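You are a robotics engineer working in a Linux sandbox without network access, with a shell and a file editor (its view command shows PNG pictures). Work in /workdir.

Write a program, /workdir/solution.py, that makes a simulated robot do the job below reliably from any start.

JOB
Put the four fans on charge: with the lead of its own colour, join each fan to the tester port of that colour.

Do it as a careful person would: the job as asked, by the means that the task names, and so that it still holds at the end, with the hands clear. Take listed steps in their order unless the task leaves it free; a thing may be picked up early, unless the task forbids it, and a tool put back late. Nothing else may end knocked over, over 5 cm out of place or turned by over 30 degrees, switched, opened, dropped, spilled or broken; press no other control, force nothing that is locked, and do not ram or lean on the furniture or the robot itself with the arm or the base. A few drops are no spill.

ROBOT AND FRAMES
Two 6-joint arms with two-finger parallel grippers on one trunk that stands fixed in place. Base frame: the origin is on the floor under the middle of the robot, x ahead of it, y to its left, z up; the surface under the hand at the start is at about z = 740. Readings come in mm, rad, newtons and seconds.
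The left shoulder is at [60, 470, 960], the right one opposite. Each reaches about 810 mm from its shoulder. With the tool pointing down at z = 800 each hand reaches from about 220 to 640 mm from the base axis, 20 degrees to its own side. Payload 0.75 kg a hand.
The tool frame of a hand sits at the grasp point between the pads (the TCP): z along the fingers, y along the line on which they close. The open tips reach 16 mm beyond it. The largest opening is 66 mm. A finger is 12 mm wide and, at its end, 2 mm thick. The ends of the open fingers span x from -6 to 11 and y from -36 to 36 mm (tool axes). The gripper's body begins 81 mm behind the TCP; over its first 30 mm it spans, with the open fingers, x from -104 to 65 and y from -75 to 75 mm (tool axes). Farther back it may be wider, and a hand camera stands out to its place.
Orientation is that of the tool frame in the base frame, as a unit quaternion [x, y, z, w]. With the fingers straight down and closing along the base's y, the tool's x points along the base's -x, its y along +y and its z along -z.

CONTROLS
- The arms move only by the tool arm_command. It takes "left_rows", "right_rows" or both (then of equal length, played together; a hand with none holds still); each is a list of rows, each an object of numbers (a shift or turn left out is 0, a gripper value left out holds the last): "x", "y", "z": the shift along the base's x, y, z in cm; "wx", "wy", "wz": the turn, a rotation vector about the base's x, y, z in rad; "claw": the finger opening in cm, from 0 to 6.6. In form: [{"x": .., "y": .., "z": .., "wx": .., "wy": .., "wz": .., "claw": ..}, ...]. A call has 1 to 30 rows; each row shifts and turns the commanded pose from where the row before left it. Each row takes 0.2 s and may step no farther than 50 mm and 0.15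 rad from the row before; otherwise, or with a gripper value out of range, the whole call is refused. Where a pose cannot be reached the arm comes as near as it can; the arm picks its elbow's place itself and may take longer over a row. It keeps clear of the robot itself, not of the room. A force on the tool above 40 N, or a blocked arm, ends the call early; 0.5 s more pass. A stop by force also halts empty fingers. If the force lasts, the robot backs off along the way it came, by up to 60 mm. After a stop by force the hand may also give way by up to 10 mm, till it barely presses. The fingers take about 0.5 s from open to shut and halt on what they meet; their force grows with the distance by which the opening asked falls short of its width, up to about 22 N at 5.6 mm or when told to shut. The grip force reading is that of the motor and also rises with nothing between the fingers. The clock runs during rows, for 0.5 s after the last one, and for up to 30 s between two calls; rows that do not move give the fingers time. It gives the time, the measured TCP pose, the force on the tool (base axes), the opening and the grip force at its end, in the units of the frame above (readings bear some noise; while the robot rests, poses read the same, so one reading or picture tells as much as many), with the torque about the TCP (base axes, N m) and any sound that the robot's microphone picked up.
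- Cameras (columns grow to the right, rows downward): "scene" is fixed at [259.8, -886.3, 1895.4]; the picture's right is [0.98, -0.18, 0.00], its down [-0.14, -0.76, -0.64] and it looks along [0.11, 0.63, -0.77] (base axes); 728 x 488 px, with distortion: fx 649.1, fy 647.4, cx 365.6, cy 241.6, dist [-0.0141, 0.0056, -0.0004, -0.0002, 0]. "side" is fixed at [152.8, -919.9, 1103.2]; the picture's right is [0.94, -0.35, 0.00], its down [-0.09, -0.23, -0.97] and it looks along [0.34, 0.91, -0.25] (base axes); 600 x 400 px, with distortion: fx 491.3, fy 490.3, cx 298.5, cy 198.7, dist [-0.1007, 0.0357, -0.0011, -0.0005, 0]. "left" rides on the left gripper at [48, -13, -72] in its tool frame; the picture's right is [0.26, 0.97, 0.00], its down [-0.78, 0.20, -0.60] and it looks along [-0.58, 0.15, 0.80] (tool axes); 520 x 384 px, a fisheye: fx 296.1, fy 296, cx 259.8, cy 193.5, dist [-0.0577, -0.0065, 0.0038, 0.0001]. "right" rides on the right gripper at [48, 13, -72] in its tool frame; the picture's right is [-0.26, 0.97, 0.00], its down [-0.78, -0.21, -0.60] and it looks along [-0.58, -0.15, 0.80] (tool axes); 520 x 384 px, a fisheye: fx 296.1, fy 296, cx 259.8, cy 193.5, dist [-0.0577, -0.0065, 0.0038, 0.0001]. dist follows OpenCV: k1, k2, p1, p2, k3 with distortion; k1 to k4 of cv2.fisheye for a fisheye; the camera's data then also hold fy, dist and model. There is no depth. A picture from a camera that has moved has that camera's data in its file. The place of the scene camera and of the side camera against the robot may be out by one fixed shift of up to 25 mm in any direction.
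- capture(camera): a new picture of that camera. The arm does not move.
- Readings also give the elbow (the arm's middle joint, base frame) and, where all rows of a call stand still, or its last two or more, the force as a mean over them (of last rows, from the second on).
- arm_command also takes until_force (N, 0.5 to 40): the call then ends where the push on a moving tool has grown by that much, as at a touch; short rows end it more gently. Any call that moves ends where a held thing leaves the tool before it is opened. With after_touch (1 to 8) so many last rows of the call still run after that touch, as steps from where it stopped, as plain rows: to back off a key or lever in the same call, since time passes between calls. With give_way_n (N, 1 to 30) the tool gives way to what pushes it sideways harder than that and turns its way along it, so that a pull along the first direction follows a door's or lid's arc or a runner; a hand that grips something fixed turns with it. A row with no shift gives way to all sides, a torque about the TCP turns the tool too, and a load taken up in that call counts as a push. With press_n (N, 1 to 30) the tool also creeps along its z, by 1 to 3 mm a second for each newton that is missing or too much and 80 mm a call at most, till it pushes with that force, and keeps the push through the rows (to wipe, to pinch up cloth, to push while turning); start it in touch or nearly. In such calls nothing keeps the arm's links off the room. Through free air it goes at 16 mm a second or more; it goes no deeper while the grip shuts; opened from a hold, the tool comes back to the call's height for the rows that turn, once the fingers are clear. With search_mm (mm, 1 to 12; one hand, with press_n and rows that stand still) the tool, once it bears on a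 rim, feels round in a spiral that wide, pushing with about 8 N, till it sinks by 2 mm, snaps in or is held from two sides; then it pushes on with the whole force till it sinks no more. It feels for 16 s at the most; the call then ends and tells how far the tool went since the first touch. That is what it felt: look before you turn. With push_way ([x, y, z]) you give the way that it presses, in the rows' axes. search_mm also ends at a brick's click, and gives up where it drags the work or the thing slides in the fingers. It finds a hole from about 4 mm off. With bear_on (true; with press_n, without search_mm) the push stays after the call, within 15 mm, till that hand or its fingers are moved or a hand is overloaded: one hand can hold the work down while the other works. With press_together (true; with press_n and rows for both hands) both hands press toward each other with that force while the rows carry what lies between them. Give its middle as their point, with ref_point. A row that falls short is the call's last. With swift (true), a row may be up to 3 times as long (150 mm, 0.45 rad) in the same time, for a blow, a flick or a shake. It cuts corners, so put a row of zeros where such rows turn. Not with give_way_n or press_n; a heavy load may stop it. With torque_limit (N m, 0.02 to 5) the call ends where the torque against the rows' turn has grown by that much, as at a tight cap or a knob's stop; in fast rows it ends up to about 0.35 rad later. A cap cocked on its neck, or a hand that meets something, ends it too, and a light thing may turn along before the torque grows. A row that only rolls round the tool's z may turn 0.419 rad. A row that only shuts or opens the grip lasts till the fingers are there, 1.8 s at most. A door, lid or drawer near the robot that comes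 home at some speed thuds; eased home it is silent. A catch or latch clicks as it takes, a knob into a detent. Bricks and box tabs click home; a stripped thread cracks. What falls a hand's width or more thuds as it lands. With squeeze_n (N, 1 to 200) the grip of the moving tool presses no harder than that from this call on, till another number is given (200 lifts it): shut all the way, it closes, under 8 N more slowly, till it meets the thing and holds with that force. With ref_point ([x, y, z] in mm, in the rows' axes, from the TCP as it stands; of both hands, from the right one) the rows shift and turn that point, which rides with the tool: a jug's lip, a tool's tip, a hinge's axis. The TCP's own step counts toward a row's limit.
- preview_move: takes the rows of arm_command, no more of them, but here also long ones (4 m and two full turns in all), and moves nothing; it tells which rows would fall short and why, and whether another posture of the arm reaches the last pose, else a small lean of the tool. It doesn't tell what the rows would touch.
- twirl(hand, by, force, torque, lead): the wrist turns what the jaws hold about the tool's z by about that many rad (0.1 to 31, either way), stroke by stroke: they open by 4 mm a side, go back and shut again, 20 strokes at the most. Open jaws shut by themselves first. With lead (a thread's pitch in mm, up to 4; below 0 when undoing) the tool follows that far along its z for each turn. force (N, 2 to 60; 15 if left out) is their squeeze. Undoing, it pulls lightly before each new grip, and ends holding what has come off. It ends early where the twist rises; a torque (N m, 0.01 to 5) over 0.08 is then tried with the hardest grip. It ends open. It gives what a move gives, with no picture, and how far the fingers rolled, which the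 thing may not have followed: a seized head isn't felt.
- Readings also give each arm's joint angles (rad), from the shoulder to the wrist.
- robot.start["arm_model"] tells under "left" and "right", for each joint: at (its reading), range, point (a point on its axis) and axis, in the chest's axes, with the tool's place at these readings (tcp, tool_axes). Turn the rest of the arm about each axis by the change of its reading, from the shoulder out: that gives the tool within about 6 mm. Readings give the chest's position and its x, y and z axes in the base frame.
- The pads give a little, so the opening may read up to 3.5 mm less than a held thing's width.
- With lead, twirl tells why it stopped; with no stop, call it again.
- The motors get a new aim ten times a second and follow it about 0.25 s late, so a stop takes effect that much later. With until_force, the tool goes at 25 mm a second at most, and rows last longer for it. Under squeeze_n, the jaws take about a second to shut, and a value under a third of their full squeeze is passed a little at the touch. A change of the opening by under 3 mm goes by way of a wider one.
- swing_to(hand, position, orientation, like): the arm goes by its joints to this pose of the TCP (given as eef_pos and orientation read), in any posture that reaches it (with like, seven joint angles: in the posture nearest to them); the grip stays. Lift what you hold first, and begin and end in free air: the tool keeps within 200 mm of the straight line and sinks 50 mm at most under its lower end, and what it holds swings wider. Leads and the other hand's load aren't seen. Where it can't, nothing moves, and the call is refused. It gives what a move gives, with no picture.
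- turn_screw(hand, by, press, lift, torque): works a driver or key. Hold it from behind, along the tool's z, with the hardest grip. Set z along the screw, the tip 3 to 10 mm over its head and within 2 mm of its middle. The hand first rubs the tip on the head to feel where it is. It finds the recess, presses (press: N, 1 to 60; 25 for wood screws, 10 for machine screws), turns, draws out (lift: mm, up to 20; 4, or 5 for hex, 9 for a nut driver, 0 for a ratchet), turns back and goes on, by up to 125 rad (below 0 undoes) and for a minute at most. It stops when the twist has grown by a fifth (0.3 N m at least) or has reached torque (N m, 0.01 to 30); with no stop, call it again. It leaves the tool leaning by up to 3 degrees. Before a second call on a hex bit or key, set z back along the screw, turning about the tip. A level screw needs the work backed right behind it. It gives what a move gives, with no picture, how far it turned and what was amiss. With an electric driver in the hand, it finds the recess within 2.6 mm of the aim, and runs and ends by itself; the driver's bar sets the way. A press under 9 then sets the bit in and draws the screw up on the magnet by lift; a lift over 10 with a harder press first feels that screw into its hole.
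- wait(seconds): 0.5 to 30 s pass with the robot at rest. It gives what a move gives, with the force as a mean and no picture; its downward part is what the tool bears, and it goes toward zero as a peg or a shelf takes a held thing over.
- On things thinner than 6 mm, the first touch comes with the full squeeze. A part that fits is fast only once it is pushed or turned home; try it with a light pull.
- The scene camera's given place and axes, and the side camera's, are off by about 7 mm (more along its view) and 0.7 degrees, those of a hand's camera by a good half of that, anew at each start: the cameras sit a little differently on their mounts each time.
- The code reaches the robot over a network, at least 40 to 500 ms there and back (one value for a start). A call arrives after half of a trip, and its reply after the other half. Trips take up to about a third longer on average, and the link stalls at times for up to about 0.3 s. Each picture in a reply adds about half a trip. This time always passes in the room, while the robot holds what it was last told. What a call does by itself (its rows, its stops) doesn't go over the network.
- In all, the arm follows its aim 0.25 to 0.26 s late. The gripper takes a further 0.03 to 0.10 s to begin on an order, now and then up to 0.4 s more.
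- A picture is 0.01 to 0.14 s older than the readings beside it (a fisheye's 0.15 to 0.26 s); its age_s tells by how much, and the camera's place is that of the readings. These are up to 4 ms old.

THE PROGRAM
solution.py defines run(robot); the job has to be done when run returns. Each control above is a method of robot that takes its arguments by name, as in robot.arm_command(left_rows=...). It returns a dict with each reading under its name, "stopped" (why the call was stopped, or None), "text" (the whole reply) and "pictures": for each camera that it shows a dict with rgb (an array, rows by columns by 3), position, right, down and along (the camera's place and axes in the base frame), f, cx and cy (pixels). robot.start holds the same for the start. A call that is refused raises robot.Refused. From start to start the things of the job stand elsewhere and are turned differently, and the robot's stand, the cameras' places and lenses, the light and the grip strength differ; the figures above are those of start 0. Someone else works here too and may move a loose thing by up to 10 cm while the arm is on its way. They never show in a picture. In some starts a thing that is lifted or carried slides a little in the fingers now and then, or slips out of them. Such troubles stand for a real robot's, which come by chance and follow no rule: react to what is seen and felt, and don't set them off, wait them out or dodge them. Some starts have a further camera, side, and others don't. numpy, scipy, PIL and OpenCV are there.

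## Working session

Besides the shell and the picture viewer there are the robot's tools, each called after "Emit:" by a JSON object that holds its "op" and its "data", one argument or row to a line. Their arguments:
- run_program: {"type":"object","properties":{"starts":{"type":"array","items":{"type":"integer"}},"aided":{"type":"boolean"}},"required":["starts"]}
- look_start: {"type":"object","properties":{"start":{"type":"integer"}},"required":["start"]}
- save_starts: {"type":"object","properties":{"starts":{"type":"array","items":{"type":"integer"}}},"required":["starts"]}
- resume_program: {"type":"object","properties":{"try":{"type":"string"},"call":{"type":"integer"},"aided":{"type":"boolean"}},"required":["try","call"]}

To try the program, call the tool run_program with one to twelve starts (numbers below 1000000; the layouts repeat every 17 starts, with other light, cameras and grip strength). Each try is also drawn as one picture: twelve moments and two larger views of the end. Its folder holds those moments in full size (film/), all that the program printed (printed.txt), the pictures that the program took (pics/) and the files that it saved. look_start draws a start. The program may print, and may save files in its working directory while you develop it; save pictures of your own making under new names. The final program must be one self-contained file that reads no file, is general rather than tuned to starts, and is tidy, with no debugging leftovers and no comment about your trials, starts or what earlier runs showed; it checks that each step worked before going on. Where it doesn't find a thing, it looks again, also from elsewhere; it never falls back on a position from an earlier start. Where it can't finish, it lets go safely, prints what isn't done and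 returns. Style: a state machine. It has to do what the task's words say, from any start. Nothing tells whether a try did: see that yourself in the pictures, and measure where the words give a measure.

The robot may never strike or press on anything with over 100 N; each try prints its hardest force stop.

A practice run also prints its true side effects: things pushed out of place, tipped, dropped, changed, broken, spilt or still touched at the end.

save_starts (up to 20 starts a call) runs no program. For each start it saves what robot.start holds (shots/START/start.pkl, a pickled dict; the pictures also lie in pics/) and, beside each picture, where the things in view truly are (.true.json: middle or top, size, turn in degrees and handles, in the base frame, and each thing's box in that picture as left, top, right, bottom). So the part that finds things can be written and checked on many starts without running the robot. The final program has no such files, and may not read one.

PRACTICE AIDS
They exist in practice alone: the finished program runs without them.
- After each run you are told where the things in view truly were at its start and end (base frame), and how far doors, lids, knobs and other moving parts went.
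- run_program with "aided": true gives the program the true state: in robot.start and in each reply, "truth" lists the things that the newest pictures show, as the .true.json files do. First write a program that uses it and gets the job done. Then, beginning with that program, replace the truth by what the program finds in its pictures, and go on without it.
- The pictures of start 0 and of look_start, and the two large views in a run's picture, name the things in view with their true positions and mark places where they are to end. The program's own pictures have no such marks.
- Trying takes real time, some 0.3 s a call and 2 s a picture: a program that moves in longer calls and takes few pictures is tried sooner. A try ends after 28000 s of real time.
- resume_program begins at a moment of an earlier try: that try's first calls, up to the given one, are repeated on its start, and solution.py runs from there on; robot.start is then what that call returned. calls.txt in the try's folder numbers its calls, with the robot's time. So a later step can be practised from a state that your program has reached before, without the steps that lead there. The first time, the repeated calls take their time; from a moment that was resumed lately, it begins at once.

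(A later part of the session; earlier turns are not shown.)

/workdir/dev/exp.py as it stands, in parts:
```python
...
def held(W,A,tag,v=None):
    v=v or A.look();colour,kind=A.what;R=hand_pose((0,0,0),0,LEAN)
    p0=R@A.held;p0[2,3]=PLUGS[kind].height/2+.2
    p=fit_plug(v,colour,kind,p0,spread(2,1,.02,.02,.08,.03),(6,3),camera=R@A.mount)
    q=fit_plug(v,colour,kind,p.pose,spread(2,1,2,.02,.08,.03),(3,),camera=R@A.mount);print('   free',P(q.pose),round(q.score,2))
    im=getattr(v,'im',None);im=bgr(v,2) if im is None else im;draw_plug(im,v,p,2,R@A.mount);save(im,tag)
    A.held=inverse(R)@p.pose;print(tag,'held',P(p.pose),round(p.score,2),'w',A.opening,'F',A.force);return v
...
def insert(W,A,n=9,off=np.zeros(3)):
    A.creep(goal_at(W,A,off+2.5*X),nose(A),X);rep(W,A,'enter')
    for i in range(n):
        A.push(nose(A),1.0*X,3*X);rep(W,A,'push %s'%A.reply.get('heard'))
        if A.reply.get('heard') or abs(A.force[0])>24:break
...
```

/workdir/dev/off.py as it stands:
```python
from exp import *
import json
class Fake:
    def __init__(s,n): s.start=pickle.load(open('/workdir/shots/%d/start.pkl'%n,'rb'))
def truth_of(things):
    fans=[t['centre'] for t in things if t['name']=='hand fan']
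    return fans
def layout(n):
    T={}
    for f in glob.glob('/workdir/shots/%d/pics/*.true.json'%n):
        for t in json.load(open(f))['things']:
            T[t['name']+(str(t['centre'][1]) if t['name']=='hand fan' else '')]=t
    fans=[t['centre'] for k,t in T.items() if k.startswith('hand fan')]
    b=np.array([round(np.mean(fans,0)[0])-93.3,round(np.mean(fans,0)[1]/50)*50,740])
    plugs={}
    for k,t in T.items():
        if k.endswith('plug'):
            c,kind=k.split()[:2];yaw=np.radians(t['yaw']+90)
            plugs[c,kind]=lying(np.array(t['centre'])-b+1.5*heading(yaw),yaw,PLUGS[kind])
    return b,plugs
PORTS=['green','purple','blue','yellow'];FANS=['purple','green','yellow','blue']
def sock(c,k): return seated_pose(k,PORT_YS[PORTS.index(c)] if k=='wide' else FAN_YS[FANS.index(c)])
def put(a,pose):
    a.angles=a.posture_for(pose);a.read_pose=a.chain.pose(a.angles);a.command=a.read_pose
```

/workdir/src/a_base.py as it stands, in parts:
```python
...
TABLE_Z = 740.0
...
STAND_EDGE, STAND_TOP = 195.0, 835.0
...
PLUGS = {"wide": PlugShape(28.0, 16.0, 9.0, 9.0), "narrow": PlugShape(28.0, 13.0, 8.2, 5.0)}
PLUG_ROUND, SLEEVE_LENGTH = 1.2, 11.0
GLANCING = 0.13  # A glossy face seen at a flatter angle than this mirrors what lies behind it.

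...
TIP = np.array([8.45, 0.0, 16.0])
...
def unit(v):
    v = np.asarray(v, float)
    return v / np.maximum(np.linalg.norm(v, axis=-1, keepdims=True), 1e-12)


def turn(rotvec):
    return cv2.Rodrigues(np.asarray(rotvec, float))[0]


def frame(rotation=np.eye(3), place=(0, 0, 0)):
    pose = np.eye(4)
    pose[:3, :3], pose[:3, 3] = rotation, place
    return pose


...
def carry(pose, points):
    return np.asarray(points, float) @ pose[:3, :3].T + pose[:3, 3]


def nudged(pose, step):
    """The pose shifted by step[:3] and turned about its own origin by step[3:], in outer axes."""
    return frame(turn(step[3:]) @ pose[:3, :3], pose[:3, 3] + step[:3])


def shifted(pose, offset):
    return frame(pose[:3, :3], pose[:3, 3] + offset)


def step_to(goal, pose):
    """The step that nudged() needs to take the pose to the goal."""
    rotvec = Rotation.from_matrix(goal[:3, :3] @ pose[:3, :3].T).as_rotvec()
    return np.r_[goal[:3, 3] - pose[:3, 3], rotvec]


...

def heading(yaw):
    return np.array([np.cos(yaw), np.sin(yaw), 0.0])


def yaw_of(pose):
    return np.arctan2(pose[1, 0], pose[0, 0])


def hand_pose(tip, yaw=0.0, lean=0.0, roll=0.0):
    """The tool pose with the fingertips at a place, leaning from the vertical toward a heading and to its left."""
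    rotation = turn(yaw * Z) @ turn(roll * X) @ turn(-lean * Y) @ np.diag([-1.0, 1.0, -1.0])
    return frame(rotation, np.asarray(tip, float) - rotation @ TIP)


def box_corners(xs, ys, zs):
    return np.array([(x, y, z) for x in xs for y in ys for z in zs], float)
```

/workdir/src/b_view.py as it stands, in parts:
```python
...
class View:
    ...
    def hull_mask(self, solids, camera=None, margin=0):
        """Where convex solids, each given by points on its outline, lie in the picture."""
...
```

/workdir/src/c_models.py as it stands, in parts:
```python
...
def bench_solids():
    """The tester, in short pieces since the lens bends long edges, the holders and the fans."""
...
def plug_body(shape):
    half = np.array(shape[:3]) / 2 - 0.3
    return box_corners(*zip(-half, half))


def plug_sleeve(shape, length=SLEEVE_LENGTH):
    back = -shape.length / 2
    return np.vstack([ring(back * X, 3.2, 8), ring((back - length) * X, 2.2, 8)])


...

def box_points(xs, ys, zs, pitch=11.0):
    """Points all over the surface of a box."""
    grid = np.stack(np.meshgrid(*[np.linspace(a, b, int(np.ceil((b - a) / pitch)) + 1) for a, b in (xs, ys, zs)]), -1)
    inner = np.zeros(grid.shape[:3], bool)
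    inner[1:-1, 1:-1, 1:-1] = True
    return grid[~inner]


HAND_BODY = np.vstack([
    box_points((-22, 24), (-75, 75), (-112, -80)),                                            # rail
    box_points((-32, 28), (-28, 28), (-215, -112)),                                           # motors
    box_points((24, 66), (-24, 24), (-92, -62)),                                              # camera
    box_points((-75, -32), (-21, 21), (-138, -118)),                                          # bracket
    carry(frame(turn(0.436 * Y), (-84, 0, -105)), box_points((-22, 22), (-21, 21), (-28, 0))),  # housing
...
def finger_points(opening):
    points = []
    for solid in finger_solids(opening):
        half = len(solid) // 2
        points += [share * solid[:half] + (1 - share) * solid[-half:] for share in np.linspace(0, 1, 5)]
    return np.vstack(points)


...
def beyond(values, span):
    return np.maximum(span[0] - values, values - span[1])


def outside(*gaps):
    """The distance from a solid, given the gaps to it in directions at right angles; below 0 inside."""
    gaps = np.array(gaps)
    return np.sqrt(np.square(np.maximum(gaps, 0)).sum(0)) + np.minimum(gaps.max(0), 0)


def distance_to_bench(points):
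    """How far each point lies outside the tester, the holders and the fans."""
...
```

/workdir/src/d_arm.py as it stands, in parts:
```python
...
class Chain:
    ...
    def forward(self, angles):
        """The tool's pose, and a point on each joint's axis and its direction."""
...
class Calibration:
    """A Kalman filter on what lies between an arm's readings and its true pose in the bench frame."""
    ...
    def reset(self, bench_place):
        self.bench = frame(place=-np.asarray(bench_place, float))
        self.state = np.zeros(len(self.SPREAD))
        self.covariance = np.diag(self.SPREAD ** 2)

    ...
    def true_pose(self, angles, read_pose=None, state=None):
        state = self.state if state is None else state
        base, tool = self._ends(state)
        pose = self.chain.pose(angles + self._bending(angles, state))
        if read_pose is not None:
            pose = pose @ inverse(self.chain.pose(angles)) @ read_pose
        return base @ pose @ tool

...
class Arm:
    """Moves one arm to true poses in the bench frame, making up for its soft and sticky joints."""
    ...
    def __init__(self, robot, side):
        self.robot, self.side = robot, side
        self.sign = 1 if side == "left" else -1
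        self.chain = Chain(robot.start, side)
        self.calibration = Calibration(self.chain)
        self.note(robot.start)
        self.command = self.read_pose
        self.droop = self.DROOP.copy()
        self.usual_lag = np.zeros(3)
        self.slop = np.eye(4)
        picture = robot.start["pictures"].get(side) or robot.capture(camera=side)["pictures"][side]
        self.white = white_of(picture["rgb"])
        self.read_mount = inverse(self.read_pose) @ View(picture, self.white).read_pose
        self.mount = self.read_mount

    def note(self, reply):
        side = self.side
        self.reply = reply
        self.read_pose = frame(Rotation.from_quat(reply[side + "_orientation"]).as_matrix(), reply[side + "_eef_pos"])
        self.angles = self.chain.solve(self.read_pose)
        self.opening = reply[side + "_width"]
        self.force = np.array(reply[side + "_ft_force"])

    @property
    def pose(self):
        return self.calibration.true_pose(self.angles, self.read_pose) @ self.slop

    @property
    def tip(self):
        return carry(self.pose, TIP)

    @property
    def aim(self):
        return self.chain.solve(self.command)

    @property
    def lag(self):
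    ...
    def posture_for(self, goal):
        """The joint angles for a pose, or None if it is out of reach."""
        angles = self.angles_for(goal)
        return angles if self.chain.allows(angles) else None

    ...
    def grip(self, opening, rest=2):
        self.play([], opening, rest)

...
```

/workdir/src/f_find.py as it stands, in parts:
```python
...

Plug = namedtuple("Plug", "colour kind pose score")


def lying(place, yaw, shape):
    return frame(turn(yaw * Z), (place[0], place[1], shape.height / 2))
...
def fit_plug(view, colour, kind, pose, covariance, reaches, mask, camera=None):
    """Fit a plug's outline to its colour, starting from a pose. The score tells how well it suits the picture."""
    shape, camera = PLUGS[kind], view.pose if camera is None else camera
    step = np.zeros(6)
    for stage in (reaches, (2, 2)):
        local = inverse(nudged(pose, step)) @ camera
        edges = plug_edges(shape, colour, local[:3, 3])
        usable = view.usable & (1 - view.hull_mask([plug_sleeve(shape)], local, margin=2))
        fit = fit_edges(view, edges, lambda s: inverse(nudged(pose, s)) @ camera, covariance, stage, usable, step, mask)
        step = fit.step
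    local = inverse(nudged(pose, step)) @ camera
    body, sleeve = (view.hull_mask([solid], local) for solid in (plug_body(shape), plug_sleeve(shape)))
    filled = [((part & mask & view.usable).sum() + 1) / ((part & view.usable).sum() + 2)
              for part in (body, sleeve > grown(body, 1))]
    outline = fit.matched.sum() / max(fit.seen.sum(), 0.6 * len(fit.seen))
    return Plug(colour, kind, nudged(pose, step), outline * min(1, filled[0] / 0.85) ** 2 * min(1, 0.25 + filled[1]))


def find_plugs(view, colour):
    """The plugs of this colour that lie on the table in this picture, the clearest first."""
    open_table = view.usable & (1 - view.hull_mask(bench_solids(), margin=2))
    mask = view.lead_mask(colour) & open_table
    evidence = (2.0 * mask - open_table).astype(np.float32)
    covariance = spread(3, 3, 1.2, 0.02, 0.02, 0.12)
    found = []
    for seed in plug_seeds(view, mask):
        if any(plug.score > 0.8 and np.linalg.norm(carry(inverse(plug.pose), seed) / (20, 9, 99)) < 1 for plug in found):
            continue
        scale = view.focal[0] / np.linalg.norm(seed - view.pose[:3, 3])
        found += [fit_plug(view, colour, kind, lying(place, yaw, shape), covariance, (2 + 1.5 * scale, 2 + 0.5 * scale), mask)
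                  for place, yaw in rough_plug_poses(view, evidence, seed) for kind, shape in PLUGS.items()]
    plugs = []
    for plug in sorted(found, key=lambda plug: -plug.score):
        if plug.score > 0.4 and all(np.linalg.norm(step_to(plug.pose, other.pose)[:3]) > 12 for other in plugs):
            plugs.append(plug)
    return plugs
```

```bash
cd /workdir && mkdir -p old/src_v2 && cp src/*.py old/src_v2/ && python - <<'E'
import re
def sub(f,a,b,n=1):
    s=open(f).read();assert a in s,(f,a);open(f,'w').write(s.replace(a,b) if n==0 else s.replace(a,b,n))
sub('src/a_base.py','PLUG_ROUND, SLEEVE_LENGTH = 1.2, 11.0\n','OTHER_END = {"wide": "narrow", "narrow": "wide"}\nPLUG_ROUND, SLEEVE_LENGTH = 1.2, 11.0\nLEAD_LENGTH = 460.0  # From the middle of one plug to the middle of the other.\n')
sub('src/a_base.py','''def heading(yaw):''','''def gap_between(first, second):
    return np.linalg.norm(first[:3, 3] - second[:3, 3])


def heading(yaw):''')
sub('src/a_base.py','''def hand_pose(''','''def footprint(pose):
    """The level frame on the table under a pose."""
    return frame(turn(yaw_of(pose) * Z), pose[:3, 3] * (1, 1, 0))


def hand_pose(''')
sub('src/d_arm.py','''        self.calibration = Calibration(self.chain)
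        self.note(robot.start)
''','''        self.calibration = Calibration(self.chain)
        self.held = None  # The plug in the fingers, with its pose in the tool frame.
        self.snapped = False
        self.note(robot.start)
''')
sub('src/d_arm.py','''        self.force = np.array(reply[side + "_ft_force"])
''','''        self.force = np.array(reply[side + "_ft_force"])
        self.snapped |= "snap" in str(reply.get("heard"))
''')
sub('src/d_arm.py','''    @property
    def aim(self):''','''    @property
    def shoulder(self):
        return carry(self.calibration.bench, self.chain.points[1])

    @property
    def aim(self):''')
sub('src/c_models.py','''def box_points(''','''def plug_solids(plug, tail=SLEEVE_LENGTH):
    """A plug's body, and its sleeve with the start of the cable, where the plug is."""
    shape = PLUGS[plug.kind]
    return [carry(plug.pose, solid) for solid in (plug_body(shape), plug_sleeve(shape, tail))]


def nose_of(plug):
    shape = PLUGS[plug.kind]
    return carry(plug.pose, (shape.length / 2 + shape.shell) * X)


def box_points(''')
s=open('src/c_models.py').read()
s=re.sub(r'def plug_shell\(shape\):.*?\n\n\n','',s,flags=re.S)
open('src/c_models.py','w').write(s)
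sub('src/a_base.py','''OTHER_END =''','''Plug = namedtuple("Plug", "colour kind pose score distance", defaults=(1.0, 0.0))
OTHER_END =''')
sub('src/f_find.py','''Plug = namedtuple("Plug", "colour kind pose score")


''','')
sub('src/f_find.py','''    return Plug(colour, kind, nudged(pose, step), outline * min(1, filled[0] / 0.85) ** 2 * min(1, 0.25 + filled[1]))''',
'''    score = outline * min(1, filled[0] / 0.85) ** 2 * min(1, 0.25 + filled[1])
    return Plug(colour, kind, nudged(pose, step), score, np.linalg.norm(local[:3, 3]))''')
sub('src/f_find.py','''def find_plugs(view, colour):
    """The plugs of this colour that lie on the table in this picture, the clearest first."""
    open_table = view.usable & (1 - view.hull_mask(bench_solids(), margin=2))
''','''def find_plugs(view, colour, open_table):
    """The plugs of this colour that lie on the open table in this picture, the clearest first."""
''')
sub('src/f_find.py','all(np.linalg.norm(step_to(plug.pose, other.pose)[:3]) > 12 for other in plugs)','all(gap_between(plug.pose, other.pose) > 12 for other in plugs)')
E
cat > src/e_plan.py <<'E'
# ---------------------------------------------------------------- planning

LEAN = np.radians(32)  # So far the hand has to lean to clear the fans' heads when it plugs in.
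GRIP_AHEAD = 2.0       # The fingertips take a plug this far ahead of its middle.
FOREARM_RADIUS = 36.0

Grip = namedtuple("Grip", "arm pose opening cost")


def hover_over(pose):
    return shifted(pose, 30 * Z - 8 * pose[:3, 2])


def cheapest(grips):
    return min(filter(None, grips), key=lambda grip: grip.cost, default=None)


class Room:
    """What an arm has to keep clear of, and ways round it."""

    def __init__(self, stand_edge):
        self.stand_edge = stand_edge
        self.seated = {}

    def distance(self, points):
        x, y, z = points.T
        gaps = [distance_to_bench(points), outside(x - self.stand_edge, z - STAND_TOP + TABLE_Z)]
        for plug in self.seated.values():
            px, py, pz = plug.pose[:3, 3]
            gaps.append(outside(beyond(x - px, (-40, 14)), np.abs(y - py) - 8, np.abs(z - pz) - 5))
        return np.min(gaps, 0)

    def clearance(self, arm, angles, opening):
        """The gap between the room and the hand, the forearm and what is held. The fingers may touch the table."""
        pose = arm.calibration.true_pose(angles)
        body = carry(pose, HAND_BODY)
        elbow, wrist = carry(arm.calibration.bench, arm.chain.forward(angles)[1][[2, 4]])
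        points = [finger_points(opening)] + (plug_solids(arm.held) + [nose_of(arm.held)] if arm.held else [])
        return min(self.distance(np.vstack([body, carry(pose, np.vstack(points))])).min(), body[:, 2].min(),
                   self.distance(np.linspace(elbow, wrist, 15)).min() - FOREARM_RADIUS)

    def room_at(self, arm, pose, opening):
        angles = arm.posture_for(pose)
        return -np.inf if angles is None else self.clearance(arm, angles, opening)

    def slack(self, plug, places):
        """How much cable would be left over with a plug at these places, if its other end is plugged in."""
        anchor = self.seated.get((plug.colour, OTHER_END[plug.kind]))
        if anchor is None:
            return np.full(np.shape(places)[:-1], LEAD_LENGTH)
        return LEAD_LENGTH - 70 - np.linalg.norm(places - carry(anchor.pose, -45 * X), axis=-1)

    def leg_cost(self, arm, ends, opening, height, least):
        """The length of a move by the joints, with more for going low or close by things; infinite if blocked."""
        first, last = (arm.calibration.true_pose(angles) for angles in ends)
        length = np.linalg.norm(step_to(last, first) * (1, 1, 1, 90, 90, 90)) + 30 * abs(ends[1][3] - ends[0][3])
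        count = int(length / 18) + 1
        cost = 30.0
        for angles in np.linspace(*ends, 2 * count + 1)[1::2]:
            gap = self.clearance(arm, angles, opening)
            tip = carry(arm.calibration.true_pose(angles), TIP)
            if gap < least or tip[2] < min(25, carry(first, TIP)[2] - 2):
                return np.inf
            toll = 1 + max(0, 35 - gap) / 8 + 2 * (tip[2] < height - 20)
            if arm.held:
                trails_over_bench = distance_to_bench(tip[None] * (1, 1, 0) + 20 * Z)[0] < 25
                toll += 6 * trails_over_bench + max(0, -self.slack(arm.held, tip)) / 3
            cost += toll * length / count
        return cost

    def route(self, arm, goal, opening, height):
        """Sets of joint angles that take the arm to a pose with its fingertips at about this height, or None."""
        end = arm.posture_for(goal)
        if end is None:
            return None
        nodes = [arm.angles, end]
        for pose in (arm.pose, goal):
            tip = carry(pose, TIP)
            raised = shifted(pose, max(0, height - tip[2]) * Z)
            outward = np.sign(tip[1]) * Y
            stops = [raised, shifted(raised, 130 * outward), shifted(pose, 130 * outward + 30 * Z),
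                     shifted(raised, -70 * X), shifted(pose, -70 * X), shifted(pose, -70 * pose[:3, 2]),
                     shifted(pose, (-80, 0, height) + 290 * outward - tip)]
            stops += [hand_pose((x, 0, z) + 340 * outward, 0, 0.3) for x in (-70, 90) for z in (height, 280)]
            nodes += [angles for angles in map(arm.posture_for, stops) if angles is not None]
        gaps = [self.clearance(arm, angles, opening) for angles in nodes]
        least = min(12, gaps[0] - 2, gaps[1] - 2)
        nodes = [angles for angles, gap in zip(nodes, gaps) if gap >= least]
        poses = [arm.calibration.true_pose(angles) for angles in nodes]
        costs = np.array([[30 + np.linalg.norm(step_to(a, b) * (1, 1, 1, 90, 90, 90)) for a in poses] for b in poses])
        checked = set()
        while True:
            total, before = dijkstra(costs, indices=0, return_predecessors=True)
            if np.isinf(total[1]):
                return None
            order = [1]
            while order[0] != 0:
                order.insert(0, before[order[0]])
            legs = [leg for leg in zip(order, order[1:]) if leg not in checked]
            if not legs:
                return [nodes[i] for i in order[1:]]
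            for a, b in legs:
                costs[a, b] = self.leg_cost(arm, (nodes[a], nodes[b]), opening, height, least)
                checked.add((a, b))

    def viewpoint(self, arm, spot):
        """A pose from which the hand's camera has a clear view of a spot, as straight down as can be, or None."""
        x, y, _ = spot - arm.shoulder
        choices = product((0, 0.6, -0.6, 1.3, -1.3, 2.0, -2.0), (-0.3, 0.0, 0.3, -0.7), (250, 330, 180))
        for swing, lean, distance in sorted(choices, key=lambda c: abs(c[0]) + abs(c[1] + 0.3) + abs(c[2] - 250) / 150):
            pose = hand_pose((0, 0, 0), np.arctan2(y, x) + swing, lean)
            camera = pose @ arm.mount
            eye = spot - distance * unit(camera[:3, 2] - 0.15 * camera[:3, 1])
            pose = shifted(pose, eye - camera[:3, 3])
            if self.distance(np.linspace(spot, eye, 30)).min() > 0 and self.room_at(arm, pose, 66) > 25:
                return pose
        return None

    def check_grip(self, arm, pose, opening, cost):
        """A grip with the fingers at this pose, if the arm has room for it and for coming down to it."""
        postures = [arm.posture_for(pose), arm.posture_for(hover_over(pose))]
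        if postures[0] is None or postures[1] is None or np.abs(postures[0] - postures[1]).max() > 1.0:
            return None
        gap = min(self.clearance(arm, angles, opening) for angles in postures)
        reach = np.linalg.norm(pose[:3, 3] - arm.shoulder)
        return Grip(arm, pose, opening, cost + max(0, 16 - gap) / 8 + reach / 1000) if gap > 4 else None

    def plugging_grip(self, arm, plug):
        """A grip from behind with which the hand can plug in. The jaws straighten a plug that lies a little askew."""
        tip = carry(footprint(plug.pose), GRIP_AHEAD * X) + level_of(plug) * Z
        return cheapest(self.check_grip(arm, hand_pose(tip, yaw_of(plug.pose) + skew, LEAN + more),
                                        PLUGS[plug.kind].width + 17, 5 * abs(more) + 2 * abs(skew))
                        for skew, more in product((0, 0.15, -0.15, 0.3, -0.3), (0, 0.08)))

    def any_grip(self, arm, plug, opening):
        """The most upright grip across a plug that the arm has room for. Shut fingers go on top of the plug."""
        skews = (0, 0.25, -0.25) if opening else (0, 0.4, -0.4, 0.8, -0.8, 1.2, -1.2, 1.6)
        choices = product((0, np.pi), skews, (0.2, 0.55, -0.2, -0.5), (0, 0.2, -0.2) + (0.4, -0.4, 0.6, -0.6) * (not opening))
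        costs = {(flip, skew, lean, roll): 0.15 * flip + abs(skew) * (2 if opening else 0.2) + 0.5 * abs(lean - 0.3) + 3 * abs(roll)
                 for flip, skew, lean, roll in choices}
        floor = level_of(plug) + (0 if opening else PLUGS[plug.kind].height)
        best = None
        for flip, skew, lean, roll in sorted(costs, key=costs.get):
            cost = costs[flip, skew, lean, roll]
            if best and cost + 0.7 >= best.cost:
                break
            pose = hand_pose((0, 0, 0), yaw_of(plug.pose) + flip + skew, lean, roll)
            tips = carry(pose, box_corners((-1.25, TIP[0]), (-opening / 2, opening / 2), TIP[2:]))
            lowest = tips[np.argsort(tips[:, 2])[:2]].mean(0)
            middle = tips.mean(0) if opening else lowest
            pose = shifted(pose, np.r_[plug.pose[:2, 3] - middle[:2], floor - tips[:, 2].min()])
            best = cheapest([best, self.check_grip(arm, pose, opening, cost)])
        return best
E
python - <<'E'
def sub(f,a,b,n=1):
    s=open(f).read();assert a in s,(f,a);open(f,'w').write(s.replace(a,b) if n==0 else s.replace(a,b,n))
sub('/workdir/src/c_models.py','''def box_points(''','''def level_of(plug):
    """The height of what a plug lies on. Up to a cable's thickness or two, that is the table."""
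    level = plug.pose[2, 3] - PLUGS[plug.kind].height / 2
    return level if level > 12 else 0.0


def box_points(''')
E
cat > dev/t13.py <<'E'
from off import *
for n in range(17):
    rb=Fake(n);b,plugs=layout(n);arms={s:Arm(rb,s) for s in('left','right')}
    for a in arms.values():a.calibration.reset(b)
    room=Room(STAND_EDGE-b[0]);out=[];t0=time.time()
    for (c,k),p in sorted(plugs.items()):
        s='';pl=Plug(c,k,p)
        for side,a in arms.items():
            ins=hand_pose(sock(c,k)[:3,3]+(3,0,-4.5),0,LEAN);q=a.posture_for(ins);q2=a.posture_for(shifted(ins,-65*X))
            g=room.plugging_grip(a,pl)
            f=None if g or a.sign*p[1,3]<0 else room.any_grip(a,pl,28)
            d=None if g or f or a.sign*p[1,3]<0 else room.any_grip(a,pl,0)
            s+=(side[0].upper() if q is not None and q2 is not None else '_' if q is None else '?')+('G%.1f'%g.cost if g else 'f%.1f'%f.cost if f else 'd%.1f'%d.cost if d else '-')
        out.append('%s%s %s'%(c[0],k[0],s))
    print(n,'|'.join(out),round(time.time()-t0,1))
E
python dev/t13.py
```

```text
0 bn _-RG0.6|bw L-RG0.6|gn Lf0.8_-|gw LG0.5_-|pn LG0.4_-|pw LG0.4R-|yn _-RG1.1|yw _-RG0.8 0.4
1 bn _-RG0.6|bw L-RG0.6|gn L-_-|gw Ld3.5_-|pn LG0.7_-|pw LG1.0_-|yn L-RG0.5|yw _G1.0RG0.5 2.5
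2 bn _-RG0.6|bw L-RG0.6|gn Ld2.2_-|gw LG2.5_-|pn LG0.4_-|pw LG0.4_-|yn L-RG0.5|yw _-RG0.5 0.9
3 bn _-RG0.5|bw L-RG0.6|gn Ld3.1_-|gw Lf2.9_-|pn LG0.5_-|pw LG0.5_-|yn L-Rf2.1|yw _-Rd1.8 2.2
4 bn _-RG0.5|bw L-RG0.8|gn LG3.1_-|gw LG0.6_-|pn LG0.6_-|pw LG0.6_-|yn L-RG0.5|yw _-RG1.3 0.4
5 bn _-RG0.5|bw L-RG0.8|gn LG0.5_-|gw LG0.5_-|pn LG0.4_-|pw LG0.4R-|yn _-Rf1.5|yw _-Rf2.3 0.6
6 bn _-RG0.5|bw L-RG0.5|gn Lf1.3_-|gw LG0.4_-|pn LG0.5_-|pw LG0.5R-|yn L-RG0.7|yw L-RG1.9 0.4
7 bn L-RG0.6|bw L-_G1.2|gn LG0.8_-|gw LG0.8_-|pn LG0.4_-|pw LG0.4_-|yn L-_G0.5|yw L-RG0.5 0.4
8 bn _-RG0.4|bw L-RG0.5|gn LG0.8_-|gw LG1.1_-|pn LG0.6_-|pw LG0.5R-|yn _-RG0.6|yw _-RG1.5 0.4
9 bn _-RG0.4|bw L-_G0.4|gn LG0.5_-|gw LG0.5_-|pn LG0.5_-|pw LG0.6_-|yn L-_G0.5|yw L-RG2.6 0.4
10 bn _-RG0.8|bw L-RG1.1|gn LG0.5_-|gw LG0.4_-|pn LG0.5_-|pw LG0.5R-|yn _-RG0.6|yw _-RG1.3 0.4
11 bn _-RG0.6|bw L-_G0.6|gn LG0.5_-|gw LG0.4_-|pn LG0.5_-|pw LG0.5_-|yn L-_G0.5|yw LG1.3RG0.6 0.4
12 bn _-RG0.6|bw L-_G0.6|gn LG0.7_-|gw LG0.7_-|pn LG0.5_-|pw LG0.8_-|yn L-_G0.8|yw L-RG1.7 0.3
13 bn _-RG0.4|bw L-RG0.4|gn Lf1.7_-|gw LG1.6_-|pn LG0.6_-|pw LG0.5R-|yn _-RG0.5|yw _-Rf0.9 0.4
14 bn _-RG0.7|bw _-RG0.7|gn LG0.5R-|gw LG0.5_-|pn LG0.6_-|pw LG0.6R-|yn _-RG2.3|yw _-Rf0.8 0.4
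15 bn _-RG0.6|bw L-_G0.6|gn LG0.7_-|gw LG0.4_-|pn LG0.6_-|pw LG0.6_-|yn L-_G0.6|yw L-RG0.6 0.4
16 bn _-RG0.6|bw L-RG0.6|gn LG0.5_-|gw LG0.4_-|pn LG0.8_-|pw LG1.1R-|yn _-RG0.4|yw _-RG0.7 0.4
```

```bash
cd /workdir && wc -l src/*.py && sed -n 1,20p src/g_skills.py && grep -n "^def \|^class " src/f_find.py src/e_plan.py
```

```text
  126 src/a_base.py
  166 src/b_view.py
  174 src/c_models.py
  289 src/d_arm.py
  153 src/e_plan.py
  136 src/f_find.py
  109 src/g_skills.py
 1153 total
# ---------------------------------------------------------------- the steps of the job

PARK_HEIGHT, CRUISE_HEIGHT = 290.0, 170.0

# Fingertips, heading and lean of the left hand; the right hand's are mirrored.
CALIBRATION_VIEWS = [((-110, 90, 110), 0.0, LEAN), ((-90, 200, 120), -0.44, 0.17), ((-100, 60, 150), 0.44, 0.35)]
SURVEY_VIEWS = [((-30, 320, 190), 0.0, -0.35), ((130, 360, 170), 0.0, -0.25), ((-100, 170, 190), -1.57, -0.3),
                ((190, 320, 130), -1.75, -0.17)]


class Worker:
    """What is known about the bench, and the steps that an arm can take on it."""

    def __init__(self, robot):
        self.robot = robot
        self.arms = {side: Arm(robot, side) for side in ("left", "right")}
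        self.bench_place, self.room = None, None
        self.port_colours, self.fan_colours = None, [None] * len(FAN_YS)

    def clear_start(self, arm):
src/f_find.py:3:def spread(*deviations):
src/f_find.py:7:def find_mount(shots, mount):
src/f_find.py:28:def find_plates(view):
src/f_find.py:45:def read_fan_colour(view, y):
src/f_find.py:53:def lying(place, yaw, shape):
src/f_find.py:57:def table_grid(middle, half, pitch):
src/f_find.py:62:def plug_seeds(view, mask):
src/f_find.py:77:def rough_plug_poses(view, evidence, seed):
src/f_find.py:99:def fit_plug(view, colour, kind, pose, covariance, reaches, mask, camera=None):
src/f_find.py:118:def find_plugs(view, colour, open_table):
src/e_plan.py:10:def hover_over(pose):
src/e_plan.py:14:def cheapest(grips):
src/e_plan.py:18:class Room:
```

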